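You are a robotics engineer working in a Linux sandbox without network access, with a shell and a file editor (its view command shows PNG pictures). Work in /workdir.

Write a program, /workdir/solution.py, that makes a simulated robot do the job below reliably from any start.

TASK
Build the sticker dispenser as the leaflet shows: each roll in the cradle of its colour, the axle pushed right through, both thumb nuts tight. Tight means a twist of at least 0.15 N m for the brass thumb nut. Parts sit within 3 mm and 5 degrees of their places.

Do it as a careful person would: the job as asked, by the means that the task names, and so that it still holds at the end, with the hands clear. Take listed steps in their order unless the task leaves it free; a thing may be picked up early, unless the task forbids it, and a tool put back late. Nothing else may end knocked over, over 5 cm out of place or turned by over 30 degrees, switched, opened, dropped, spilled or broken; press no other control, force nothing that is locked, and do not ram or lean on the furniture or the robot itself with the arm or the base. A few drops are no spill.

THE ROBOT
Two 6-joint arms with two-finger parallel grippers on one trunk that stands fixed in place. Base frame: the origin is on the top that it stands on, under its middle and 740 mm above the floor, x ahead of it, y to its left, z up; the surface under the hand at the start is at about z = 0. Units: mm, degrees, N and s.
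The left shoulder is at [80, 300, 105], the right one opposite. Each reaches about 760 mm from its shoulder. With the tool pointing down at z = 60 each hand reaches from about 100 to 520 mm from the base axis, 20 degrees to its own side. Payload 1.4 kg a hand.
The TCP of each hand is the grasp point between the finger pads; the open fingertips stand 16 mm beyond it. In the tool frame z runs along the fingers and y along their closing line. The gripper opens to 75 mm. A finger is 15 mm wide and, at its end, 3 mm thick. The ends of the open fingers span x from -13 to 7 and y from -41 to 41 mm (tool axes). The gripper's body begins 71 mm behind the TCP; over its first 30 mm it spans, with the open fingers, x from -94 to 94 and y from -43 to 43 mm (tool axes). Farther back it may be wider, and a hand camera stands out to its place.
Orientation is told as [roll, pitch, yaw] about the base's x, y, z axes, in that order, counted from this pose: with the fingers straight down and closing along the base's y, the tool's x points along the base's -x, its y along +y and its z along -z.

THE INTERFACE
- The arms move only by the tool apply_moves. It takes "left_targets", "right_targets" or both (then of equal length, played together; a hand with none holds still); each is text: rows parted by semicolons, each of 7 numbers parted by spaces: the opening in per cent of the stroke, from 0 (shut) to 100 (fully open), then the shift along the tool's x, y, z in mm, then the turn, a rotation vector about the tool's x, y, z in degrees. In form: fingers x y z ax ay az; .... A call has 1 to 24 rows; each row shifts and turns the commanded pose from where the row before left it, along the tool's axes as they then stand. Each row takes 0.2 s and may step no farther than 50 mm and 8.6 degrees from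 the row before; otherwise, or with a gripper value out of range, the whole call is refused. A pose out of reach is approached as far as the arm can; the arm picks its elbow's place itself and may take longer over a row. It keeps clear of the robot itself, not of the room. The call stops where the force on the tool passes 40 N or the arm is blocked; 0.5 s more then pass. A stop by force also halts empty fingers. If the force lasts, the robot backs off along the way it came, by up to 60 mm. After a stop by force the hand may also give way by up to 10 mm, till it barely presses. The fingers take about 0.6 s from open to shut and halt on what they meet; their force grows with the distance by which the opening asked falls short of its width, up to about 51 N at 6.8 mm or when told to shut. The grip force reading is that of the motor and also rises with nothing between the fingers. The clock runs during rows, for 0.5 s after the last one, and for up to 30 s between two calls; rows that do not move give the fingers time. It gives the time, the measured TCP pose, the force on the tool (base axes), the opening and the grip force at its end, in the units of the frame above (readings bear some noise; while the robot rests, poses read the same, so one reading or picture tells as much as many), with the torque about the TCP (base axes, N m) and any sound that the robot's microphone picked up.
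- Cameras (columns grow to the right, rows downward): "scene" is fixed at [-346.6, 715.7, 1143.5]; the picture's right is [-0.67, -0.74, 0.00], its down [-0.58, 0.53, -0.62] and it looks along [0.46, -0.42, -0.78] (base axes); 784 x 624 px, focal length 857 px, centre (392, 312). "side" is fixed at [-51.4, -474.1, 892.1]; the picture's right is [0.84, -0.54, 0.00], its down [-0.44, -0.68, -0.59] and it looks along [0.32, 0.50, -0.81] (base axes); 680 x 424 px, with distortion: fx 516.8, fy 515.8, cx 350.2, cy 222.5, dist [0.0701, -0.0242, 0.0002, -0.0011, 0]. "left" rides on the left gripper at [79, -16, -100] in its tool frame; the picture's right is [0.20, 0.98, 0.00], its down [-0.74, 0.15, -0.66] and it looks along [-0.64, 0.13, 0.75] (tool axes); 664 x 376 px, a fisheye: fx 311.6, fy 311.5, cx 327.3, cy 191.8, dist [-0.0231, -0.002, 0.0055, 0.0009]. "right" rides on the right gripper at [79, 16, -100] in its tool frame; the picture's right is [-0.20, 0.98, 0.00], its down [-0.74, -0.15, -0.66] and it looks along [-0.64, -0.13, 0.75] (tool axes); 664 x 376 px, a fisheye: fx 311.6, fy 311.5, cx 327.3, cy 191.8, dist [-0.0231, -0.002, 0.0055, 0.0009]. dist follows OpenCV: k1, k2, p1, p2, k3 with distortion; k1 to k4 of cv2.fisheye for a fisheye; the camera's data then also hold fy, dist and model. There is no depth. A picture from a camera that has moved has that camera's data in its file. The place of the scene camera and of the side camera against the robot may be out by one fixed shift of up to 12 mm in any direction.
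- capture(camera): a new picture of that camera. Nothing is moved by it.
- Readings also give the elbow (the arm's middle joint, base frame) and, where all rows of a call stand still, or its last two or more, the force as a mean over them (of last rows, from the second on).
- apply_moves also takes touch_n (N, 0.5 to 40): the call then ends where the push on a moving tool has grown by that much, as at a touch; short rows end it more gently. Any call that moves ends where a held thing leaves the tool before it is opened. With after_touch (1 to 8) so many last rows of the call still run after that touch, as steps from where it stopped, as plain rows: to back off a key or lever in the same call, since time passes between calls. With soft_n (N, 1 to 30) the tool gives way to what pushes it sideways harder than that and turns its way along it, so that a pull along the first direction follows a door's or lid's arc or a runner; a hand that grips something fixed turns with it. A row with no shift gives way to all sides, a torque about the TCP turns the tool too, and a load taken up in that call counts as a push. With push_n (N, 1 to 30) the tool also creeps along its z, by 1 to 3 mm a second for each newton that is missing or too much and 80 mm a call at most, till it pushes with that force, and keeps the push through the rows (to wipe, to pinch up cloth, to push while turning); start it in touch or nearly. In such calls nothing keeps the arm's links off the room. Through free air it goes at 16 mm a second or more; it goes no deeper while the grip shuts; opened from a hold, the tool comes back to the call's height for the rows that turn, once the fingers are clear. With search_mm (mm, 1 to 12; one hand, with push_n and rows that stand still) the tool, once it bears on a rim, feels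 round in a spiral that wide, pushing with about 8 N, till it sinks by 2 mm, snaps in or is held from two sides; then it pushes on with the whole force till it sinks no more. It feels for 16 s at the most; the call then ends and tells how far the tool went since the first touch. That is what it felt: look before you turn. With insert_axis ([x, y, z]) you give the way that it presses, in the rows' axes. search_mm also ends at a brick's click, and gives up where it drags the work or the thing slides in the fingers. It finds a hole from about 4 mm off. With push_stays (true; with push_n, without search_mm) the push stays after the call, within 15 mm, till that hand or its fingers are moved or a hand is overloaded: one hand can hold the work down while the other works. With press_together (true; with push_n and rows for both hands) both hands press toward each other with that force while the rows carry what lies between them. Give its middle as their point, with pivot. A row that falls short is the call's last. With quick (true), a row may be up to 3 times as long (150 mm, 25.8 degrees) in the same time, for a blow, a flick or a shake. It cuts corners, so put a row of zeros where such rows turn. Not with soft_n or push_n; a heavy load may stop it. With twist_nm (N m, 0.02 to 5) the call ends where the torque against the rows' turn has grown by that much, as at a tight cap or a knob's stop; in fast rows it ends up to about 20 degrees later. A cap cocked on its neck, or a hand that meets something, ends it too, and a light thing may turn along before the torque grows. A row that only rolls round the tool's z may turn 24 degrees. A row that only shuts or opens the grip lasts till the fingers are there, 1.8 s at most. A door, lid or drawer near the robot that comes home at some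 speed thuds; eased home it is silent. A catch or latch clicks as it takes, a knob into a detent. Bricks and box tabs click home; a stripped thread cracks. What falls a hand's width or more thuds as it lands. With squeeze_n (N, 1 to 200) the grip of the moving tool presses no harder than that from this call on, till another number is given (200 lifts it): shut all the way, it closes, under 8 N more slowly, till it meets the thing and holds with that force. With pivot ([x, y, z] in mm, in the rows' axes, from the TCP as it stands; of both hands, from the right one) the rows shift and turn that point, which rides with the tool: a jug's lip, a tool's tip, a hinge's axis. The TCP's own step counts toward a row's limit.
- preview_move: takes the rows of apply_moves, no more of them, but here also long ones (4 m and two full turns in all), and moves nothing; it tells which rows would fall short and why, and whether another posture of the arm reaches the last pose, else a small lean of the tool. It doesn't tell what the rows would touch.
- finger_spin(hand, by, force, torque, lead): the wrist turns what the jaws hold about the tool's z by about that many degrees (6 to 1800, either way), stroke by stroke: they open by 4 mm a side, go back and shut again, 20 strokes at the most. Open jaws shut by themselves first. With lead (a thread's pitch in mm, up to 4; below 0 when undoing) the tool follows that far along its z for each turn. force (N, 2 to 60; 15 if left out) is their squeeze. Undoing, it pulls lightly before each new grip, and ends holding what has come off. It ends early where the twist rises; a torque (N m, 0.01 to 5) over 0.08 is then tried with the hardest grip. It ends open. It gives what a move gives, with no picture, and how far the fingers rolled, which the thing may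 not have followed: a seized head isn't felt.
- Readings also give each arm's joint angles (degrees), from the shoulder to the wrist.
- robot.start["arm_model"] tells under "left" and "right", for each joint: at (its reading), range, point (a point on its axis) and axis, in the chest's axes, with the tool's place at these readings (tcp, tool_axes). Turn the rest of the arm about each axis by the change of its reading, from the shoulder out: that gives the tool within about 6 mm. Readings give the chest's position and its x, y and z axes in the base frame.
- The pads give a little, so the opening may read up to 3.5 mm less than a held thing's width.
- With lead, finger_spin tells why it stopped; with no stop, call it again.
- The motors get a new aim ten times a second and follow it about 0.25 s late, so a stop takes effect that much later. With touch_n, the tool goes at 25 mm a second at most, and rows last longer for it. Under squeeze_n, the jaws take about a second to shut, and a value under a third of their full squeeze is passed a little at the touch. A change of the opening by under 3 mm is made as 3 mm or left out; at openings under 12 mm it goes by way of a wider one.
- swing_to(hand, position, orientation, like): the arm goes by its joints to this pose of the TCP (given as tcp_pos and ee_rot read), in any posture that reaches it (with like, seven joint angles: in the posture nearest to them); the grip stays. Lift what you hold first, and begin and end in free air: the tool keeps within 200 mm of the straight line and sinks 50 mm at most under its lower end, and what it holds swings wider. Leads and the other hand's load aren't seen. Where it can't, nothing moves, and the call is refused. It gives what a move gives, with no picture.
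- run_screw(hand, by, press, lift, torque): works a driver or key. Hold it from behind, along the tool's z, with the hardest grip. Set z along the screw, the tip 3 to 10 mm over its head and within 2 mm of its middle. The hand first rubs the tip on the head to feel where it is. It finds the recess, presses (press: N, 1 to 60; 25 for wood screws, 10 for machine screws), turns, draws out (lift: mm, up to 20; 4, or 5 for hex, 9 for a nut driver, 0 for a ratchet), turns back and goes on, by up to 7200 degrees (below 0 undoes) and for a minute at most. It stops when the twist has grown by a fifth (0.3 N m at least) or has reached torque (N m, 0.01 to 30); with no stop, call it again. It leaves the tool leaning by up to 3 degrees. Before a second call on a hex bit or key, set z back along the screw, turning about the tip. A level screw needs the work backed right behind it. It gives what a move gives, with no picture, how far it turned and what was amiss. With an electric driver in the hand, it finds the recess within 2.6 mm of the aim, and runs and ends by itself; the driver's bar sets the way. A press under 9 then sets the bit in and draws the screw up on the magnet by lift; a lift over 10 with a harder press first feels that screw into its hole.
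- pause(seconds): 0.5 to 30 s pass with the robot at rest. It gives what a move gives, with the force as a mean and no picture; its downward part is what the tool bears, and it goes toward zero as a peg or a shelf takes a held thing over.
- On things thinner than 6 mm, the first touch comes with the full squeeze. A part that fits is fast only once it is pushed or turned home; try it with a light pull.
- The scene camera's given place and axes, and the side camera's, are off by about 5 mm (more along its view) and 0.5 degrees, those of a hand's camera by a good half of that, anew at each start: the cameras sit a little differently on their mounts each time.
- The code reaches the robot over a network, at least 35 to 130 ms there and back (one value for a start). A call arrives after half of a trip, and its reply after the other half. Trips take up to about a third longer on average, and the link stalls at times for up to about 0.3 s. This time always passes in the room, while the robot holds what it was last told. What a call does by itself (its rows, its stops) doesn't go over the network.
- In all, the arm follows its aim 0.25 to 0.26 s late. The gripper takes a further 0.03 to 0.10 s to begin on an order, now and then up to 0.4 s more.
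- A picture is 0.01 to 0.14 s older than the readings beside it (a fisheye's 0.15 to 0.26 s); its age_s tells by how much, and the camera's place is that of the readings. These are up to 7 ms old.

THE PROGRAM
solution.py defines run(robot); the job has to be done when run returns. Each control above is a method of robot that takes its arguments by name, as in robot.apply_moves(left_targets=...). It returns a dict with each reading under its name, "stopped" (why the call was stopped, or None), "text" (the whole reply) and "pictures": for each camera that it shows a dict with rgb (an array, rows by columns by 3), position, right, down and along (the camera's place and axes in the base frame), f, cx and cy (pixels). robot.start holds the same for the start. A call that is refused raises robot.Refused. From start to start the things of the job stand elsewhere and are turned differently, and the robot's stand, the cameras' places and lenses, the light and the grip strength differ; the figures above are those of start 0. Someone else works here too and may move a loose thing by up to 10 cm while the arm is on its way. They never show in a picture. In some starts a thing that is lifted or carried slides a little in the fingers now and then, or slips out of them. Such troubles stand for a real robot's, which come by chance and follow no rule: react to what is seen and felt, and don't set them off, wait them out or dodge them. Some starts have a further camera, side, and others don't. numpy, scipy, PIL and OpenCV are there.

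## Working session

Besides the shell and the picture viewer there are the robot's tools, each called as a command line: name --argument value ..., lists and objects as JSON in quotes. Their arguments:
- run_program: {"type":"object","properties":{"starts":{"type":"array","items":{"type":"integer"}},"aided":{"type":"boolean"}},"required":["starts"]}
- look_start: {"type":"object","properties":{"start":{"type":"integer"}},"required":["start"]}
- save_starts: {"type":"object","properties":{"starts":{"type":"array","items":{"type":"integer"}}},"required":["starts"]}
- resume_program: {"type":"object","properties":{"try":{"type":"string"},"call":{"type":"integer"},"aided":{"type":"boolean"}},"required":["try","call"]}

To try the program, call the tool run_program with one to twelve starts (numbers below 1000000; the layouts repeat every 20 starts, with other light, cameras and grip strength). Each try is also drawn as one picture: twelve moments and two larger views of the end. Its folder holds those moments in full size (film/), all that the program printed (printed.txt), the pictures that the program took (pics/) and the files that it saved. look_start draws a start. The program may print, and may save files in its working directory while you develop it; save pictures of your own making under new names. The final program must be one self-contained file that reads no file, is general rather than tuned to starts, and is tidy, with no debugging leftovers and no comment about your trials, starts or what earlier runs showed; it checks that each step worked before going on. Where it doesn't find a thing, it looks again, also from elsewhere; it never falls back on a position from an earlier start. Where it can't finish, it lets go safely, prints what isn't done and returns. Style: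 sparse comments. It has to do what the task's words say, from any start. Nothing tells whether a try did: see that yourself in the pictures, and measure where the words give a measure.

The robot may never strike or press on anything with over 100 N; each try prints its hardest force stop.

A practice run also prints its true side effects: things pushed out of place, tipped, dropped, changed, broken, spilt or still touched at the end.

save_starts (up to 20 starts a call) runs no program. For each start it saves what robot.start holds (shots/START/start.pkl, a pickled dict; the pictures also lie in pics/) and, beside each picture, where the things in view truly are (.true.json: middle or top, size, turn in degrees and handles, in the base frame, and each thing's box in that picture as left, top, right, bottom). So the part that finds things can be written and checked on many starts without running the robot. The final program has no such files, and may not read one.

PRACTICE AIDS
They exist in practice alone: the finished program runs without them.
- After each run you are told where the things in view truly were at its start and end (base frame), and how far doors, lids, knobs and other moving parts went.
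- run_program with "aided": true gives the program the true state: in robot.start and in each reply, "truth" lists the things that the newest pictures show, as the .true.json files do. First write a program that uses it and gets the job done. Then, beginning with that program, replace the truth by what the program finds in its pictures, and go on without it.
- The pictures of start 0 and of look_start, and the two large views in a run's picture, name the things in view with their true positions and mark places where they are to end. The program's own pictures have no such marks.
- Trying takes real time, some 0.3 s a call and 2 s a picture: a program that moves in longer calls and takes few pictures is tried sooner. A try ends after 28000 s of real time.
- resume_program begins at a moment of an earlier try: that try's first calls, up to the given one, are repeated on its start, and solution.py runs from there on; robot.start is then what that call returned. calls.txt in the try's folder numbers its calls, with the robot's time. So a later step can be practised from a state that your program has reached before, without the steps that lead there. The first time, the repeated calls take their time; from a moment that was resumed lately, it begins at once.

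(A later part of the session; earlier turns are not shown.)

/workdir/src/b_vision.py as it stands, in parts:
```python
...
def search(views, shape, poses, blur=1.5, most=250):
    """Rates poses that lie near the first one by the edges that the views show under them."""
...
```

View /workdir/runs/042_start306/film.png

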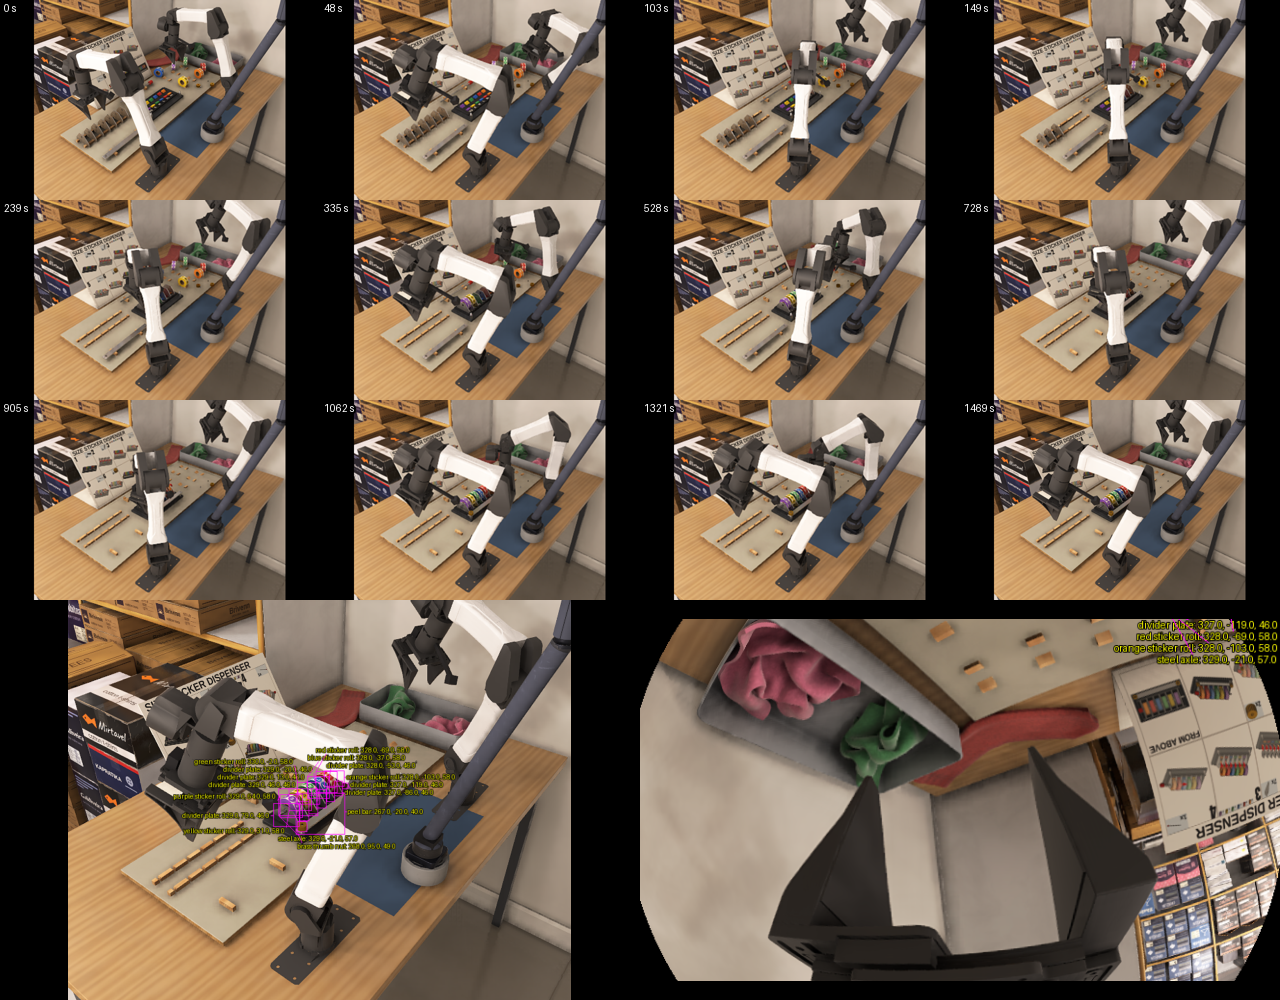

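```bash
cd /workdir; ls src; grep -n "def .*bar" solution.py; ls runs/042_start306; grep -n -i "bar" solution.py | head -80
```

```text
a_geom.py
b_vision.py
c_kin.py
d_models.py
e_belief.py
f_arm.py
g_parts.py
h_find.py
i_scene.py
j_plan.py
k_hands.py
l_job.py
z_dev.py
560:def build_bar():
1069:def trace(bar, views, about):
1968:    def lay_bar(self, arm, goal):
calls.txt
film
film.png
pics
printed.txt
solution.py
1:"""Builds the sticker dispenser: plates, rolls, axle, peel bar and thumb nuts, in the leaflet's order.
482:AXLE_REST, BAR_REST = (130.0, 0.0, 27.5), (-80.0, 295.0, 26.6)
560:def build_bar():
561:    bar = Shape().solid(box((-10, 10), (-126, 126), (-2.3, 2.3)), PLAIN, 2.5, True)
563:        bar.rim(ring((0, y, 2.3 * s), Z, 3.55, 20), s * Z, PLAIN)
565:        bar.paint(side + np.outer(range(-105, 106, 15), Y), side)
566:    return bar.done()
593:PLATE, ROLL, AXLE, BAR, NUT = build_plate(), build_roll(), build_axle(), build_bar(), build_nut()
974:class Bar(Part):
975:    shape, skin, twins, colour = BAR, BAR.skin(7), spins(Z, 180, Y), 'steel'
1069:def trace(bar, views, about):
1070:    """Finds the bar, however it lies, as a line of places that have its colour in the last two views."""
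1073:        cloud = cloud[view.colours(view.pixels(cloud), view.tint(bar.colour)) > 0.5]
1088:                T = poses[search(views, bar.shape, poses, 1.2, 150).argmax()]
1089:                fit = align(views, bar.shape, T, (3, 4, 3, 2, 4, 2), T, (3, 2, 2))
1091:            best = max(best, (odds * rating(bar, views, fit), fit.T), key=lambda found: found[0])
1098:    if isinstance(part, Bar):
1334:        The parts on the base have some play, so a short step must also show in the edges of the bare base.
1338:        bare, laden, board = (view.sketch(things) for things in (base, base + load, [(BOARD, self.board)]))
1355:        for sketch in (laden, bare) if length < 7 else (laden,):
1426:        arm.opening, seen, barred = arm.STROKE, [] if seen is None else seen, []
1429:            if any(abs(q - other).max() < 20 for other in barred):
1435:            barred.append(q)
1436:            if len(barred) > 7:
1637:        if isinstance(part, Bar):
1839:        self.bar = Bar('peel bar', BAR_REST, pose((STUDS[0, 0], 0, SHOULDER_TOP + 2.8)))
1842:        self.parts = [*self.plates, *self.rolls, self.axle, self.bar, *self.nuts]
1846:        stored = [*self.plates, self.axle, self.bar]
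1876:            places = [self.board @ pose(BAR_REST)]
1909:        if abs(goal[2, 2]) < 0.95 and isinstance(part, (Nut, Bar)):
1966:    # ------------------------------------------------------------ the bar and the nuts
1968:    def lay_bar(self, arm, goal):
2061:            raise Trouble(f'the {nut.name} is not tight on the bar')
2077:        elif part is self.bar:
2078:            put = self.lay_bar
2187:                               ([self.axle], row), ([self.bar, *self.nuts], row)):
```

run_program --starts '[312,313,314,315,316,317,318,319,320,321,322,323]'

```text
start 312: the program ran to its end; ended at 1451 s after 805 calls; force stops 0; side effects: none; picture: runs/043_start312/film.png
truly, at the start (base frame, mm): divider plate middle [390.0, 590.0, 36.0], turned 0.0 degrees; divider plate middle [390.0, 551.0, 36.0], turned 0.0 degrees; divider plate middle [390.0, 512.0, 36.0], turned 0.0 degrees; divider plate middle [390.0, 473.0, 36.0], turned 0.0 degrees; divider plate middle [390.0, 434.0, 36.0], turned 0.0 degrees; divider plate middle [390.0, 395.0, 36.0], turned 0.0 degrees; divider plate middle [390.0, 356.0, 36.0], turned 0.0 degrees; purple sticker roll middle [425.0, -120.0, 40.0], turned -90.0 degrees; yellow sticker roll middle [315.0, -35.0, 40.0], turned -90.0 degrees; green sticker roll middle [425.0, -205.0, 40.0], turned -90.0 degrees; blue sticker roll middle [453.0, 28.0, 40.0], turned 88.0 degrees; red sticker roll middle [350.0, -235.0, 40.0], turned 30.0 degrees; orange sticker roll middle [272.0, -124.0, 40.0], turned 167.0 degrees; steel axle middle [460.0, 180.0, 28.0], turned -90.0 degrees; peel bar middle [250.0, 475.0, 27.0], turned -90.0 degrees; brass thumb nut middle [230.0, -80.0, 18.0], turned -90.0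 degrees
truly, at the end (base frame, mm): divider plate middle [329.0, 279.0, 46.0], turned 0.0 degrees; divider plate middle [329.0, 246.0, 46.0], turned 0.0 degrees; divider plate middle [329.0, 214.0, 46.0], turned 0.0 degrees; divider plate middle [329.0, 181.0, 46.0], turned 0.0 degrees; divider plate middle [329.0, 148.0, 46.0], turned 0.0 degrees; divider plate middle [329.0, 115.0, 46.0], turned 0.0 degrees; divider plate middle [329.0, 82.0, 46.0], turned 0.0 degrees; purple sticker roll middle [329.0, 262.0, 58.0], turned -90.0 degrees; yellow sticker roll middle [329.0, 230.0, 58.0], turned -90.0 degrees; green sticker roll middle [329.0, 197.0, 58.0], turned -90.0 degrees; blue sticker roll middle [329.0, 164.0, 58.0], turned 90.0 degrees; red sticker roll middle [330.0, 131.0, 58.0], turned 90.0 degrees; orange sticker roll middle [329.0, 100.0, 58.0], turned 90.0 degrees; steel axle middle [330.0, 181.0, 57.0], turned -90.0 degrees; peel bar middle [268.0, 181.0, 40.0], turned 90.0 degrees; brass thumb nut middle [268.0, 295.0, 49.0], turned -75.0 degrees
The dispenser is built.

start 313: the program ran to its end; ended at 1584 s after 910 calls; force stops 0; side effects: none; picture: runs/043_start313/film.png
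truly, at the start (base frame, mm): divider plate middle [340.0, 540.0, 36.0], turned 0.0 degrees; divider plate middle [340.0, 501.0, 36.0], turned 0.0 degrees; divider plate middle [340.0, 462.0, 36.0], turned 0.0 degrees; divider plate middle [340.0, 423.0, 36.0], turned 0.0 degrees; divider plate middle [340.0, 384.0, 36.0], turned 0.0 degrees; divider plate middle [340.0, 345.0, 36.0], turned 0.0 degrees; divider plate middle [340.0, 306.0, 36.0], turned 0.0 degrees; purple sticker roll middle [382.0, -210.0, 40.0], turned 81.0 degrees; yellow sticker roll middle [265.0, -85.0, 40.0], turned -90.0 degrees; green sticker roll middle [342.0, -294.0, 40.0], turned -149.0 degrees; blue sticker roll middle [381.0, -39.0, 40.0], turned -93.0 degrees; red sticker roll middle [246.0, -295.0, 40.0], turned -41.0 degrees; orange sticker roll middle [262.0, -149.0, 40.0], turned -109.0 degrees; steel axle middle [410.0, 130.0, 28.0], turned -90.0 degrees; peel bar middle [200.0, 425.0, 27.0], turned -90.0 degrees; brass thumb nut middle [180.0, -130.0, 18.0], turned -90.0 degrees
truly, at the end (base frame, mm): divider plate middle [279.0, 229.0, 46.0], turned 0.0 degrees; divider plate middle [279.0, 196.0, 46.0], turned 0.0 degrees; divider plate middle [279.0, 163.0, 46.0], turned 0.0 degrees; divider plate middle [279.0, 130.0, 46.0], turned 0.0 degrees; divider plate middle [279.0, 97.0, 46.0], turned 0.0 degrees; divider plate middle [279.0, 64.0, 46.0], turned 0.0 degrees; divider plate middle [279.0, 31.0, 46.0], turned 0.0 degrees; purple sticker roll middle [279.0, 214.0, 58.0], turned 90.0 degrees; yellow sticker roll middle [280.0, 181.0, 58.0], turned -90.0 degrees; green sticker roll middle [281.0, 148.0, 58.0], turned -91.0 degrees; blue sticker roll middle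 [280.0, 114.0, 58.0], turned -90.0 degrees; red sticker roll middle [280.0, 82.0, 58.0], turned 90.0 degrees; orange sticker roll middle [279.0, 49.0, 58.0], turned -90.0 degrees; steel axle middle [279.0, 130.0, 57.0], turned -90.0 degrees; peel bar middle [217.0, 130.0, 40.0], turned 90.0 degrees; brass thumb nut middle [218.0, 244.0, 49.0], turned -6.0 degrees
The dispenser is built.

start 314: the program ran to its end; ended at 1548 s after 864 calls; force stops 0; side effects: none; picture: runs/043_start314/film.png
truly, at the start (base frame, mm): divider plate middle [390.0, 440.0, 36.0], turned 0.0 degrees; divider plate middle [390.0, 401.0, 36.0], turned 0.0 degrees; divider plate middle [390.0, 362.0, 36.0], turned 0.0 degrees; divider plate middle [390.0, 323.0, 36.0], turned 0.0 degrees; divider plate middle [390.0, 284.0, 36.0], turned 0.0 degrees; divider plate middle [390.0, 245.0, 36.0], turned 0.0 degrees; divider plate middle [390.0, 206.0, 36.0], turned 0.0 degrees; purple sticker roll middle [425.0, -270.0, 40.0], turned -90.0 degrees; yellow sticker roll middle [326.0, -145.0, 40.0], turned -142.0 degrees; green sticker roll middle [434.0, -411.0, 40.0], turned 6.0 degrees; blue sticker roll middle [429.0, -161.0, 40.0], turned 97.0 degrees; red sticker roll middle [326.0, -394.0, 40.0], turned 37.0 degrees; orange sticker roll middle [315.0, -270.0, 40.0], turned -90.0 degrees; steel axle middle [460.0, 30.0, 28.0], turned -90.0 degrees; peel bar middle [250.0, 325.0, 27.0], turned -90.0 degrees; brass thumb nut middle [230.0, -230.0, 18.0], turned -90.0 degrees
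truly, at the end (base frame, mm): divider plate middle [330.0, 129.0, 46.0], turned 0.0 degrees; divider plate middle [330.0, 96.0, 46.0], turned 0.0 degrees; divider plate middle [329.0, 63.0, 46.0], turned 0.0 degrees; divider plate middle [329.0, 30.0, 46.0], turned 0.0 degrees; divider plate middle [329.0, -3.0, 46.0], turned 0.0 degrees; divider plate middle [329.0, -36.0, 46.0], turned 0.0 degrees; divider plate middle [329.0, -69.0, 46.0], turned 0.0 degrees; purple sticker roll middle [329.0, 114.0, 58.0], turned -90.0 degrees; yellow sticker roll middle [331.0, 81.0, 58.0], turned -90.0 degrees; green sticker roll middle [329.0, 48.0, 58.0], turned -90.0 degrees; blue sticker roll middle [329.0, 15.0, 58.0], turned 90.0 degrees; red sticker roll middle [330.0, -19.0, 58.0], turned 90.0 degrees; orange sticker roll middle [329.0, -54.0, 58.0], turned -90.0 degrees; steel axle middle [329.0, 30.0, 57.0], turned -91.0 degrees; peel bar middle [267.0, 31.0, 40.0], turned 90.0 degrees; brass thumb nut middle [267.0, -83.0, 49.0], turned -60.0 degrees
The dispenser is built.

start 315: the program ran to its end; ended at 1485 s after 834 calls; force stops 0; side effects: none; picture: runs/043_start315/film.png
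truly, at the start (base frame, mm): divider plate middle [340.0, 440.0, 36.0], turned 0.0 degrees; divider plate middle [340.0, 401.0, 36.0], turned 0.0 degrees; divider plate middle [340.0, 362.0, 36.0], turned 0.0 degrees; divider plate middle [340.0, 323.0, 36.0], turned 0.0 degrees; divider plate middle [340.0, 284.0, 36.0], turned 0.0 degrees; divider plate middle [340.0, 245.0, 36.0], turned 0.0 degrees; divider plate middle [340.0, 206.0, 36.0], turned 0.0 degrees; purple sticker roll middle [396.0, -245.0, 40.0], turned -90.0 degrees; yellow sticker roll middle [265.0, -185.0, 40.0], turned -90.0 degrees; green sticker roll middle [338.0, -376.0, 40.0], turned 6.0 degrees; blue sticker roll middle [369.0, -133.0, 40.0], turned -75.0 degrees; red sticker roll middle [262.0, -375.0, 40.0], turned 137.0 degrees; orange sticker roll middle [283.0, -305.0, 40.0], turned -136.0 degrees; steel axle middle [410.0, 30.0, 28.0], turned -90.0 degrees; peel bar middle [200.0, 325.0, 27.0], turned -90.0 degrees; brass thumb nut middle [125.0, -227.0, 6.0], turned 174.0 degrees
truly, at the end (base frame, mm): divider plate middle [280.0, 130.0, 46.0], turned 0.0 degrees; divider plate middle [280.0, 96.0, 46.0], turned 0.0 degrees; divider plate middle [280.0, 64.0, 46.0], turned 0.0 degrees; divider plate middle [280.0, 30.0, 46.0], turned 0.0 degrees; divider plate middle [280.0, -3.0, 46.0], turned 0.0 degrees; divider plate middle [280.0, -35.0, 46.0], turned 0.0 degrees; divider plate middle [280.0, -69.0, 46.0], turned 0.0 degrees; purple sticker roll middle [280.0, 114.0, 58.0], turned -90.0 degrees; yellow sticker roll middle [280.0, 80.0, 58.0], turned -90.0 degrees; green sticker roll middle [280.0, 48.0, 58.0], turned 90.0 degrees; blue sticker roll middle [280.0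, 14.0, 58.0], turned -90.0 degrees; red sticker roll middle [279.0, -19.0, 58.0], turned -90.0 degrees; orange sticker roll middle [280.0, -53.0, 58.0], turned -90.0 degrees; steel axle middle [280.0, 30.0, 57.0], turned -90.0 degrees; peel bar middle [218.0, 30.0, 40.0], turned 90.0 degrees; brass thumb nut middle [219.0, 145.0, 49.0], turned -138.0 degrees
The dispenser is built.

start 316: the program ran to its end; ended at 1899 s after 1084 calls; force stops 0; side effects: none; picture: runs/043_start316/film.png
truly, at the start (base frame, mm): divider plate middle [390.0, 340.0, 36.0], turned 0.0 degrees; divider plate middle [390.0, 301.0, 36.0], turned 0.0 degrees; divider plate middle [390.0, 262.0, 36.0], turned 0.0 degrees; divider plate middle [390.0, 223.0, 36.0], turned 0.0 degrees; divider plate middle [390.0, 184.0, 36.0], turned 0.0 degrees; divider plate middle [390.0, 145.0, 36.0], turned 0.0 degrees; divider plate middle [390.0, 106.0, 36.0], turned 0.0 degrees; purple sticker roll middle [446.0, -399.0, 40.0], turned -126.0 degrees; yellow sticker roll middle [313.0, -267.0, 40.0], turned -77.0 degrees; green sticker roll middle [425.0, -455.0, 40.0], turned -90.0 degrees; blue sticker roll middle [412.0, -259.0, 40.0], turned -81.0 degrees; red sticker roll middle [360.0, -488.0, 40.0], turned 159.0 degrees; orange sticker roll middle [344.0, -412.0, 40.0], turned -6.0 degrees; steel axle middle [460.0, -70.0, 28.0], turned -90.0 degrees; peel bar middle [250.0, 225.0, 27.0], turned -90.0 degrees; brass thumb nut middle [230.0, -330.0, 18.0], turned -90.0 degrees
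truly, at the end (base frame, mm): divider plate middle [330.0, 29.0, 46.0], turned 0.0 degrees; divider plate middle [331.0, -4.0, 46.0], turned 0.0 degrees; divider plate middle [330.0, -38.0, 46.0], turned 0.0 degrees; divider plate middle [330.0, -70.0, 46.0], turned 0.0 degrees; divider plate middle [329.0, -103.0, 46.0], turned 0.0 degrees; divider plate middle [329.0, -136.0, 46.0], turned 0.0 degrees; divider plate middle [330.0, -169.0, 46.0], turned 0.0 degrees; purple sticker roll middle [331.0, 14.0, 58.0], turned -90.0 degrees; yellow sticker roll middle [331.0, -19.0, 58.0], turned 90.0 degrees; green sticker roll middle [330.0, -53.0, 58.0], turned 90.0 degrees; blue sticker roll middle [329.0, -87.0, 58.0], turned -90.0 degrees; red sticker roll middle [330.0, -118.0, 58.0], turned -90.0 degrees; orange sticker roll middle [330.0, -153.0, 58.0], turned 90.0 degrees; steel axle middle [330.0, -70.0, 57.0], turned -91.0 degrees; peel bar middle [267.0, -69.0, 40.0], turned -90.0 degrees; brass thumb nut middle [269.0, 45.0, 49.0], turned -140.0 degrees
Trying again: the thumb nut 2 slid down its stud, so it has to be turned over.
Trying again: the thumb nut 2 slipped out.
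The dispenser is built.

start 317: the program ran to its end; ended at 1660 s after 940 calls; force stops 0; side effects: none; picture: runs/043_start317/film.png
truly, at the start (base frame, mm): divider plate middle [390.0, 440.0, 36.0], turned 0.0 degrees; divider plate middle [390.0, 401.0, 36.0], turned 0.0 degrees; divider plate middle [390.0, 362.0, 36.0], turned 0.0 degrees; divider plate middle [390.0, 323.0, 36.0], turned 0.0 degrees; divider plate middle [390.0, 284.0, 36.0], turned 0.0 degrees; divider plate middle [390.0, 245.0, 36.0], turned 0.0 degrees; divider plate middle [390.0, 206.0, 36.0], turned 0.0 degrees; purple sticker roll middle [425.0, -270.0, 40.0], turned -90.0 degrees; yellow sticker roll middle [344.0, -147.0, 40.0], turned -100.0 degrees; green sticker roll middle [472.0, -331.0, 40.0], turned -160.0 degrees; blue sticker roll middle [483.0, -174.0, 40.0], turned -179.0 degrees; red sticker roll middle [250.0, -381.0, 40.0], turned 49.0 degrees; orange sticker roll middle [329.0, -297.0, 40.0], turned 45.0 degrees; steel axle middle [460.0, 30.0, 28.0], turned -90.0 degrees; peel bar middle [250.0, 325.0, 27.0], turned -90.0 degrees; brass thumb nut middle [230.0, -230.0, 18.0], turned -90.0 degrees
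truly, at the end (base frame, mm): divider plate middle [330.0, 129.0, 46.0], turned 0.0 degrees; divider plate middle [330.0, 96.0, 46.0], turned 0.0 degrees; divider plate middle [329.0, 63.0, 46.0], turned 0.0 degrees; divider plate middle [329.0, 30.0, 46.0], turned 0.0 degrees; divider plate middle [329.0, -3.0, 46.0], turned 0.0 degrees; divider plate middle [328.0, -36.0, 46.0], turned 0.0 degrees; divider plate middle [328.0, -69.0, 46.0], turned 0.0 degrees; purple sticker roll middle [329.0, 114.0, 58.0], turned -90.0 degrees; yellow sticker roll middle [330.0, 81.0, 58.0], turned -90.0 degrees; green sticker roll middle [329.0, 48.0, 58.0], turned -90.0 degrees; blue sticker roll middle [329.0, 15.0, 58.0], turned -90.0 degrees; red sticker roll middle [329.0, -18.0, 58.0], turned 90.0 degrees; orange sticker roll middle [328.0, -54.0, 58.0], turned 90.0 degrees; steel axle middle [329.0, 30.0, 57.0], turned -91.0 degrees; peel bar middle [267.0, 31.0, 40.0], turned 90.0 degrees; brass thumb nut middle [267.0, -83.0, 49.0], turned -56.0 degrees
Trying again: the right arm halted: out of reach.
The dispenser is built.

start 318: the program ran to its end; ended at 1858 s after 1045 calls; force stops 0; side effects: none; picture: runs/043_start318/film.png
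truly, at the start (base frame, mm): divider plate middle [390.0, 390.0, 36.0], turned 0.0 degrees; divider plate middle [390.0, 351.0, 36.0], turned 0.0 degrees; divider plate middle [390.0, 312.0, 36.0], turned 0.0 degrees; divider plate middle [390.0, 273.0, 36.0], turned 0.0 degrees; divider plate middle [390.0, 234.0, 36.0], turned 0.0 degrees; divider plate middle [390.0, 195.0, 36.0], turned 0.0 degrees; divider plate middle [390.0, 156.0, 36.0], turned 0.0 degrees; purple sticker roll middle [473.0, -319.0, 40.0], turned -149.0 degrees; yellow sticker roll middle [361.0, -240.0, 40.0], turned -14.0 degrees; green sticker roll middle [437.0, -379.0, 40.0], turned -57.0 degrees; blue sticker roll middle [426.0, -208.0, 40.0], turned -52.0 degrees; red sticker roll middle [257.0, -385.0, 40.0], turned -106.0 degrees; orange sticker roll middle [322.0, -349.0, 40.0], turned -177.0 degrees; steel axle middle [460.0, -20.0, 28.0], turned -90.0 degrees; peel bar middle [250.0, 275.0, 27.0], turned -90.0 degrees; brass thumb nut middle [230.0, -280.0, 18.0], turned -90.0 degrees
truly, at the end (base frame, mm): divider plate middle [330.0, 79.0, 46.0], turned 0.0 degrees; divider plate middle [330.0, 46.0, 46.0], turned 0.0 degrees; divider plate middle [329.0, 13.0, 46.0], turned 0.0 degrees; divider plate middle [329.0, -20.0, 46.0], turned 0.0 degrees; divider plate middle [329.0, -53.0, 46.0], turned 0.0 degrees; divider plate middle [328.0, -86.0, 46.0], turned 0.0 degrees; divider plate middle [328.0, -119.0, 46.0], turned -1.0 degrees; purple sticker roll middle [330.0, 64.0, 58.0], turned -90.0 degrees; yellow sticker roll middle [329.0, 29.0, 58.0], turned 90.0 degrees; green sticker roll middle [329.0, -3.0, 58.0], turned 90.0 degrees; blue sticker roll middle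 [329.0, -36.0, 58.0], turned 90.0 degrees; red sticker roll middle [329.0, -69.0, 58.0], turned 90.0 degrees; orange sticker roll middle [329.0, -103.0, 58.0], turned -90.0 degrees; steel axle middle [329.0, -20.0, 57.0], turned -90.0 degrees; peel bar middle [267.0, -18.0, 40.0], turned -90.0 degrees; brass thumb nut middle [266.0, -133.0, 49.0], turned -36.0 degrees
Trying again: the axle slipped out.
The dispenser is built.

start 319: the program ran to its end; ended at 1453 s after 829 calls; force stops 0; side effects: none; picture: runs/043_start319/film.png
truly, at the start (base frame, mm): divider plate middle [390.0, 490.0, 36.0], turned 0.0 degrees; divider plate middle [390.0, 451.0, 36.0], turned 0.0 degrees; divider plate middle [390.0, 412.0, 36.0], turned 0.0 degrees; divider plate middle [390.0, 373.0, 36.0], turned 0.0 degrees; divider plate middle [390.0, 334.0, 36.0], turned 0.0 degrees; divider plate middle [390.0, 295.0, 36.0], turned 0.0 degrees; divider plate middle [390.0, 256.0, 36.0], turned 0.0 degrees; purple sticker roll middle [392.0, -254.0, 40.0], turned 119.0 degrees; yellow sticker roll middle [315.0, -99.0, 40.0], turned 166.0 degrees; green sticker roll middle [481.0, -313.0, 40.0], turned -45.0 degrees; blue sticker roll middle [465.0, -111.0, 40.0], turned -162.0 degrees; red sticker roll middle [301.0, -347.0, 40.0], turned 63.0 degrees; orange sticker roll middle [315.0, -220.0, 40.0], turned -90.0 degrees; steel axle middle [460.0, 80.0, 28.0], turned -90.0 degrees; peel bar middle [250.0, 375.0, 27.0], turned -90.0 degrees; brass thumb nut middle [230.0, -180.0, 18.0], turned -90.0 degrees
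truly, at the end (base frame, mm): divider plate middle [330.0, 179.0, 46.0], turned 0.0 degrees; divider plate middle [330.0, 146.0, 46.0], turned 0.0 degrees; divider plate middle [330.0, 113.0, 46.0], turned 0.0 degrees; divider plate middle [330.0, 80.0, 46.0], turned 0.0 degrees; divider plate middle [330.0, 47.0, 46.0], turned 0.0 degrees; divider plate middle [330.0, 15.0, 46.0], turned 0.0 degrees; divider plate middle [329.0, -18.0, 46.0], turned 0.0 degrees; purple sticker roll middle [331.0, 164.0, 58.0], turned -91.0 degrees; yellow sticker roll middle [330.0, 129.0, 58.0], turned 90.0 degrees; green sticker roll middle [330.0, 97.0, 58.0], turned 90.0 degrees; blue sticker roll middle [330.0, 64.0, 58.0], turned -90.0 degrees; red sticker roll middle [330.0, 32.0, 58.0], turned 90.0 degrees; orange sticker roll middle [329.0, -2.0, 58.0], turned -89.0 degrees; steel axle middle [330.0, 80.0, 57.0], turned -90.0 degrees; peel bar middle [268.0, 81.0, 40.0], turned 90.0 degrees; brass thumb nut middle [268.0, -33.0, 49.0], turned -13.0 degrees
The dispenser is built.

start 320: the program ran to its end; ended at 1742 s after 1048 calls; force stops 0; side effects: none; picture: runs/043_start320/film.png
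truly, at the start (base frame, mm): divider plate middle [340.0, 490.0, 36.0], turned 0.0 degrees; divider plate middle [340.0, 451.0, 36.0], turned 0.0 degrees; divider plate middle [340.0, 412.0, 36.0], turned 0.0 degrees; divider plate middle [340.0, 373.0, 36.0], turned 0.0 degrees; divider plate middle [340.0, 334.0, 36.0], turned 0.0 degrees; divider plate middle [340.0, 295.0, 36.0], turned 0.0 degrees; divider plate middle [340.0, 256.0, 36.0], turned 0.0 degrees; purple sticker roll middle [425.0, -251.0, 40.0], turned 125.0 degrees; yellow sticker roll middle [265.0, -135.0, 40.0], turned -90.0 degrees; green sticker roll middle [404.0, -335.0, 40.0], turned -107.0 degrees; blue sticker roll middle [373.0, -80.0, 40.0], turned -58.0 degrees; red sticker roll middle [215.0, -297.0, 40.0], turned 93.0 degrees; orange sticker roll middle [203.0, -204.0, 40.0], turned 23.0 degrees; steel axle middle [410.0, 80.0, 28.0], turned -90.0 degrees; peel bar middle [200.0, 375.0, 27.0], turned -90.0 degrees; brass thumb nut middle [147.0, -176.0, 18.0], turned -84.0 degrees
truly, at the end (base frame, mm): divider plate middle [280.0, 179.0, 46.0], turned 0.0 degrees; divider plate middle [280.0, 147.0, 46.0], turned 0.0 degrees; divider plate middle [279.0, 113.0, 46.0], turned 0.0 degrees; divider plate middle [279.0, 80.0, 46.0], turned 0.0 degrees; divider plate middle [279.0, 47.0, 46.0], turned 0.0 degrees; divider plate middle [279.0, 14.0, 46.0], turned 0.0 degrees; divider plate middle [279.0, -19.0, 46.0], turned 0.0 degrees; purple sticker roll middle [279.0, 163.0, 58.0], turned -90.0 degrees; yellow sticker roll middle [279.0, 130.0, 58.0], turned -90.0 degrees; green sticker roll middle [279.0, 97.0, 58.0], turned -90.0 degrees; blue sticker roll middle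 [280.0, 65.0, 58.0], turned 90.0 degrees; red sticker roll middle [279.0, 32.0, 58.0], turned -90.0 degrees; orange sticker roll middle [279.0, 0.0, 58.0], turned 90.0 degrees; steel axle middle [280.0, 80.0, 57.0], turned -91.0 degrees; peel bar middle [217.0, 81.0, 40.0], turned 90.0 degrees; brass thumb nut middle [218.0, 194.0, 49.0], turned 137.0 degrees
Trying again: the thumb nut 2 slid down its stud, so it has to be turned over.
Trying again: the right arm halted: out of reach.
The dispenser is built.

start 321: the program ran to its end; ended at 1653 s after 935 calls; force stops 0; side effects: none; picture: runs/043_start321/film.png
truly, at the start (base frame, mm): divider plate middle [390.0, 490.0, 36.0], turned 0.0 degrees; divider plate middle [390.0, 451.0, 36.0], turned 0.0 degrees; divider plate middle [390.0, 412.0, 36.0], turned 0.0 degrees; divider plate middle [390.0, 373.0, 36.0], turned 0.0 degrees; divider plate middle [390.0, 334.0, 36.0], turned 0.0 degrees; divider plate middle [390.0, 295.0, 36.0], turned 0.0 degrees; divider plate middle [390.0, 256.0, 36.0], turned 0.0 degrees; purple sticker roll middle [482.0, -213.0, 40.0], turned -4.0 degrees; yellow sticker roll middle [315.0, -135.0, 40.0], turned -90.0 degrees; green sticker roll middle [474.0, -317.0, 40.0], turned -177.0 degrees; blue sticker roll middle [366.0, -76.0, 40.0], turned 85.0 degrees; red sticker roll middle [315.0, -305.0, 40.0], turned -90.0 degrees; orange sticker roll middle [322.0, -250.0, 40.0], turned -122.0 degrees; steel axle middle [460.0, 80.0, 28.0], turned -90.0 degrees; peel bar middle [250.0, 375.0, 27.0], turned -90.0 degrees; brass thumb nut middle [230.0, -180.0, 18.0], turned -90.0 degrees
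truly, at the end (base frame, mm): divider plate middle [330.0, 179.0, 46.0], turned 0.0 degrees; divider plate middle [330.0, 147.0, 46.0], turned 0.0 degrees; divider plate middle [330.0, 114.0, 46.0], turned 0.0 degrees; divider plate middle [330.0, 80.0, 46.0], turned 0.0 degrees; divider plate middle [330.0, 47.0, 46.0], turned 0.0 degrees; divider plate middle [330.0, 14.0, 46.0], turned 0.0 degrees; divider plate middle [329.0, -19.0, 46.0], turned 0.0 degrees; purple sticker roll middle [331.0, 164.0, 58.0], turned 90.0 degrees; yellow sticker roll middle [331.0, 129.0, 58.0], turned -90.0 degrees; green sticker roll middle [329.0, 98.0, 58.0], turned -90.0 degrees; blue sticker roll middle [331.0, 65.0, 58.0], turned 90.0 degrees; red sticker roll middle [330.0, 32.0, 58.0], turned -90.0 degrees; orange sticker roll middle [329.0, -2.0, 58.0], turned -89.0 degrees; steel axle middle [329.0, 80.0, 57.0], turned -90.0 degrees; peel bar middle [268.0, 81.0, 40.0], turned 90.0 degrees; brass thumb nut middle [268.0, -34.0, 49.0], turned -79.0 degrees
The dispenser is built.

start 322: the program ran to its end; ended at 1590 s after 901 calls; force stops 0; side effects: none; picture: runs/043_start322/film.png
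truly, at the start (base frame, mm): divider plate middle [390.0, 440.0, 36.0], turned 0.0 degrees; divider plate middle [390.0, 401.0, 36.0], turned 0.0 degrees; divider plate middle [390.0, 362.0, 36.0], turned 0.0 degrees; divider plate middle [390.0, 323.0, 36.0], turned 0.0 degrees; divider plate middle [390.0, 284.0, 36.0], turned 0.0 degrees; divider plate middle [390.0, 245.0, 36.0], turned 0.0 degrees; divider plate middle [390.0, 206.0, 36.0], turned 0.0 degrees; purple sticker roll middle [412.0, -309.0, 40.0], turned 112.0 degrees; yellow sticker roll middle [332.0, -156.0, 40.0], turned -176.0 degrees; green sticker roll middle [425.0, -355.0, 40.0], turned -90.0 degrees; blue sticker roll middle [380.0, -171.0, 40.0], turned 178.0 degrees; red sticker roll middle [352.0, -401.0, 40.0], turned 64.0 degrees; orange sticker roll middle [347.0, -295.0, 40.0], turned -25.0 degrees; steel axle middle [460.0, 30.0, 28.0], turned -90.0 degrees; peel bar middle [250.0, 325.0, 27.0], turned -90.0 degrees; brass thumb nut middle [230.0, -230.0, 18.0], turned -90.0 degrees
truly, at the end (base frame, mm): divider plate middle [330.0, 129.0, 46.0], turned 0.0 degrees; divider plate middle [330.0, 96.0, 46.0], turned 0.0 degrees; divider plate middle [330.0, 63.0, 46.0], turned 0.0 degrees; divider plate middle [329.0, 30.0, 46.0], turned 0.0 degrees; divider plate middle [329.0, -3.0, 46.0], turned 0.0 degrees; divider plate middle [329.0, -36.0, 46.0], turned 0.0 degrees; divider plate middle [329.0, -68.0, 46.0], turned 0.0 degrees; purple sticker roll middle [329.0, 112.0, 58.0], turned -90.0 degrees; yellow sticker roll middle [330.0, 79.0, 58.0], turned -90.0 degrees; green sticker roll middle [330.0, 47.0, 58.0], turned -90.0 degrees; blue sticker roll middle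 [329.0, 15.0, 58.0], turned -90.0 degrees; red sticker roll middle [330.0, -18.0, 58.0], turned 90.0 degrees; orange sticker roll middle [329.0, -53.0, 58.0], turned 91.0 degrees; steel axle middle [328.0, 30.0, 57.0], turned -91.0 degrees; peel bar middle [267.0, 31.0, 40.0], turned 90.0 degrees; brass thumb nut middle [268.0, 145.0, 49.0], turned -63.0 degrees
The dispenser is built.

start 323: the program ran to its end; ended at 1834 s after 1071 calls; force stops 0; side effects: none; picture: runs/043_start323/film.png
truly, at the start (base frame, mm): divider plate middle [340.0, 490.0, 36.0], turned 0.0 degrees; divider plate middle [340.0, 451.0, 36.0], turned 0.0 degrees; divider plate middle [340.0, 412.0, 36.0], turned 0.0 degrees; divider plate middle [340.0, 373.0, 36.0], turned 0.0 degrees; divider plate middle [340.0, 334.0, 36.0], turned 0.0 degrees; divider plate middle [340.0, 295.0, 36.0], turned 0.0 degrees; divider plate middle [340.0, 256.0, 36.0], turned 0.0 degrees; purple sticker roll middle [388.0, -273.0, 40.0], turned -4.0 degrees; yellow sticker roll middle [260.0, -101.0, 40.0], turned 8.0 degrees; green sticker roll middle [398.0, -336.0, 40.0], turned 113.0 degrees; blue sticker roll middle [413.0, -122.0, 40.0], turned -153.0 degrees; red sticker roll middle [308.0, -319.0, 40.0], turned -7.0 degrees; orange sticker roll middle [265.0, -220.0, 40.0], turned -90.0 degrees; steel axle middle [410.0, 80.0, 28.0], turned -90.0 degrees; peel bar middle [200.0, 375.0, 27.0], turned -90.0 degrees; brass thumb nut middle [129.0, -175.0, 11.0], turned -118.0 degrees
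truly, at the end (base frame, mm): divider plate middle [280.0, 181.0, 46.0], turned 0.0 degrees; divider plate middle [280.0, 147.0, 46.0], turned 0.0 degrees; divider plate middle [280.0, 115.0, 46.0], turned 0.0 degrees; divider plate middle [280.0, 81.0, 46.0], turned 0.0 degrees; divider plate middle [280.0, 49.0, 46.0], turned 0.0 degrees; divider plate middle [280.0, 15.0, 46.0], turned 0.0 degrees; divider plate middle [280.0, -18.0, 46.0], turned 0.0 degrees; purple sticker roll middle [280.0, 164.0, 58.0], turned 90.0 degrees; yellow sticker roll middle [280.0, 131.0, 58.0], turned -90.0 degrees; green sticker roll middle [281.0, 99.0, 58.0], turned -90.0 degrees; blue sticker roll middle [281.0, 64.0, 58.0], turned -90.0 degrees; red sticker roll middle [280.0, 31.0, 58.0], turned 90.0 degrees; orange sticker roll middle [280.0, -2.0, 58.0], turned -90.0 degrees; steel axle middle [280.0, 81.0, 57.0], turned -90.0 degrees; peel bar middle [218.0, 82.0, 40.0], turned 90.0 degrees; brass thumb nut middle [218.0, -32.0, 49.0], turned 115.0 degrees
Trying again: the yellow roll does not sit down.
Trying again: the thumb nut 2 slipped out.
Trying again: there is no free way for the left arm.
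The dispenser is built.
```

```bash
cd /workdir; md5sum solution.py runs/043_start323/solution.py runs/042_start300/solution.py; cat runs/04[23]_start*/printed.txt | sort | uniq -c; for d in runs/04[23]_start*; do grep -l "Trying again" $d/printed.txt; done | wc -l; tail -5 runs/043_start323/calls.txt | cut -c1-250; ls runs/043_start323/pics | tail -8; sed -n 1985,2066p solution.py
```

```text
913edb96c32d86ba52ee15c89bfe4a14  solution.py
913edb96c32d86ba52ee15c89bfe4a14  runs/043_start323/solution.py
913edb96c32d86ba52ee15c89bfe4a14  runs/042_start300/solution.py
     24 The dispenser is built.
      3 Trying again: the axle slipped out.
      2 Trying again: the right arm halted: out of reach.
      1 Trying again: the thumb nut 2 is not tight on the bar.
      3 Trying again: the thumb nut 2 slid down its stud, so it has to be turned over.
      2 Trying again: the thumb nut 2 slipped out.
      1 Trying again: the yellow roll does not sit down.
      1 Trying again: there is no free way for the left arm.
9
1067 1825.8 s swing_to
1068 1827.9 s apply_moves
1069 1828.0 s capture
1070 1831.6 s swing_to
1071 1834.4 s apply_moves
960_right.json
960_right.png
973_left.json
973_left.png
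983_left.json
983_left.png
992_left.json
992_left.png
                span = slice(first, first + count)
                if free[span].all():
                    ways.append((25 / count + stretch(qs[span]).mean() + facing(tools[first], nut.goal) / 4, arm, tools[span]))
        if not ways:
            raise Trouble(f'no hand can turn the {nut.name}')
        return min(ways, key=lambda way: way[0])[1:]

    def see_nut(self, arm, nut):
        """Measures how high the nut stands on its stud."""
        view = self.look(arm)
        fits = [align([view], nut.shape, up(nut.goal, z), (0.4, 0.4, 2, 0.2, 0.2, 0.2), None, (4, 3, 2, 2))
                for z in (nut.height(), 0)]
        fit = max(fits, key=lambda fit: rating(nut, [view], fit))
        if rating(nut, [view], fit) > LIKELY:
            self.record(nut, fit.T)
        elif not self.refit(nut, [view]) or not nut.started():
            nut.T = None
            raise Trouble(f'the {nut.name} is not on its stud')
        if nut.height() < (NUT_START - nut.strokes) / 2:
            self.reject(nut, 'slid down its stud')

    def reject(self, nut, sign):
        """Takes the nut on the stud to be the wrong way up."""
        self.record(nut, nut.nearest_twin(nut.T, nut.goal @ OVER))
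        nut.loose = True
        raise Trouble(f'the {nut.name} {sign}, so it has to be turned over')

    @staticmethod
    def strain(arm, poses, idle):
        """Turns the gripped nut step by step until it resists firmly or the pads slip; gives the highest twist."""
        most = 0
        for before, T in zip(poses, poses[1:]):
            for share in (0.5, 1) if most > 0.1 else (1,):
                arm.follow([arm.aim(moved(before, share * gap(before, T)))], rest=1)
                twist = arm.reply[arm.side + '_wrist_torque'][2] - idle
                most = max(most, twist)
                if most > FIRM or most > TIGHT and twist < most - 0.1 or arm.miss(T, (4, 4, 6), (0, 0, 0)) > 12:
                    return most
        return most

    def tighten(self, nut):
        """Runs the nut down stroke by stroke, then strains it until two grips in a row have found it tight."""
        arm, tools = self.stroke(nut)
        self.park(self.other(arm))
        arm.opening, idle, twists, resists = NUT_OPENING, [0.14], [0, 0, 0], False
        self.travel(arm, arm.aim(up(pose(nut.T[:3, 3]) @ tools[0], 35)))
        rounds = 10 + 400 // len(tools)
        for _ in range(rounds):
            self.see_nut(arm, nut)
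            poses = pose((*nut.goal[:2, 3], nut.T[2, 3])) @ tools
            arm.sync()
            arm.settle(poses[0], (1.3, 1.3, 1.2), tries=1)
            arm.set_opening(0, squeeze_n=200)
            if not 17 < arm.width < 24:
                raise Trouble(f'the fingers did not close on the {nut.name}')
            nut.strokes += 1
            if resists:
                twists.append(self.strain(arm, poses, np.median(idle)))
                resists = twists[-1] > 0.12
            else:
                resists = arm.drive([arm.aim(T) for T in poses[1:]], twist_nm=0.15)
                twist = arm.reply[arm.side + '_wrist_torque'][2]
                resists, idle = resists or twist > 0.33, idle + [twist] * int(not resists)
            arm.set_opening(NUT_OPENING)
            nut.tight = min(twists[-2:]) > FIRM or min(twists[-3:]) > TIGHT
            if nut.tight:
                break
            reached = np.argmin([norm(gap(T, arm.T)[3:]) for T in poses])
            arm.sync()
            arm.follow([arm.aim(T) for T in poses[reached::-1]], rest=1)
        arm.line(up(arm.T, 40))
        self.see_nut(arm, nut)
        if max(twists) < 0.12 and nut.strokes > rounds:
            self.reject(nut, 'turns freely')
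        if not nut.home():
            nut.tight = False
            raise Trouble(f'the {nut.name} is not tight on the bar')

    # ------------------------------------------------------------ the order of things

    def advance(self, part):
        """Takes the part one move nearer to its place."""
```

View /workdir/runs/043_start323/film.png

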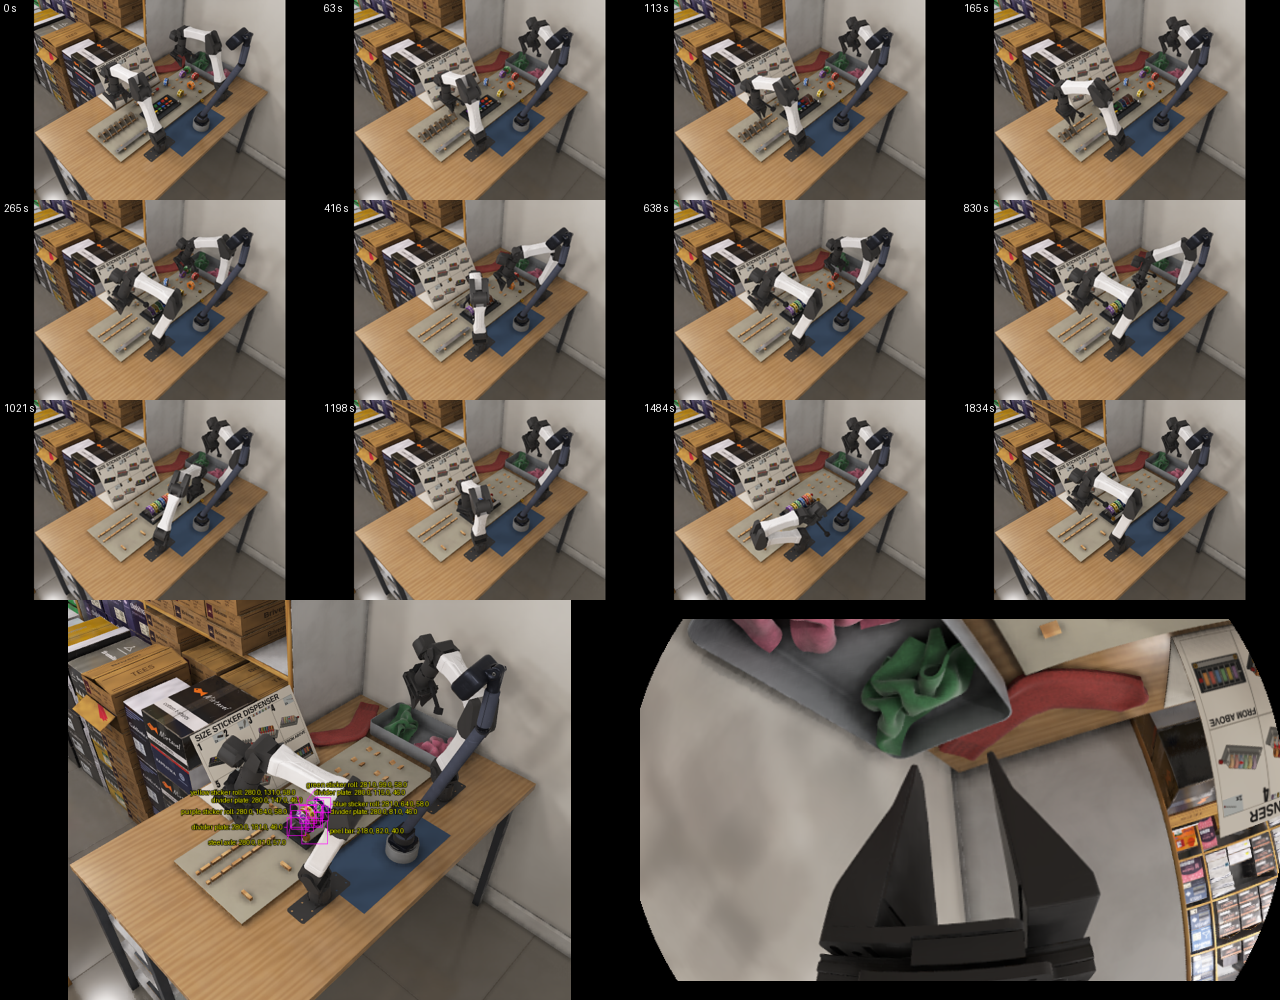

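```bash
cd /workdir; python3 - <<'E'
import glob,os,re
from PIL import Image, ImageDraw
ds=sorted(glob.glob('runs/043_start*'))
W,H=498,282
sheet=Image.new('RGB',(W*3,H*4))
for i,d in enumerate(ds):
    ps=sorted([p for p in glob.glob(d+'/pics/*.png') if re.search(r'_(left|right)\.png$',p)],key=lambda p:int(os.path.basename(p).split('_')[0]))
    im=Image.open(ps[-1]).convert('RGB').resize((W,H))
    ImageDraw.Draw(im).text((4,4),d[-3:]+' '+os.path.basename(ps[-1]),fill=(255,255,0))
    sheet.paste(im,((i%3)*W,(i//3)*H))
    print(d,len(ps),[os.path.basename(p) for p in ps[-3:]])
sheet.save('/tmp/last_views.png')
E
```

```text
runs/043_start312 183 ['857_left.png', '860_left.png', '863_left.png']
runs/043_start313 210 ['961_left.png', '968_left.png', '971_left.png']
runs/043_start314 196 ['909_left.png', '918_right.png', '924_left.png']
runs/043_start315 177 ['880_left.png', '889_right.png', '894_left.png']
runs/043_start316 249 ['1135_left.png', '1144_right.png', '1147_right.png']
runs/043_start317 199 ['991_right.png', '998_right.png', '1003_left.png']
runs/043_start318 242 ['1103_right.png', '1106_right.png', '1111_left.png']
runs/043_start319 187 ['879_left.png', '886_left.png', '889_left.png']
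runs/043_start320 228 ['1101_left.png', '1104_left.png', '1107_left.png']
runs/043_start321 210 ['986_right.png', '995_left.png', '998_left.png']
runs/043_start322 205 ['947_left.png', '957_right.png', '962_left.png']
runs/043_start323 265 ['1124_left.png', '1131_left.png', '1134_left.png']
```

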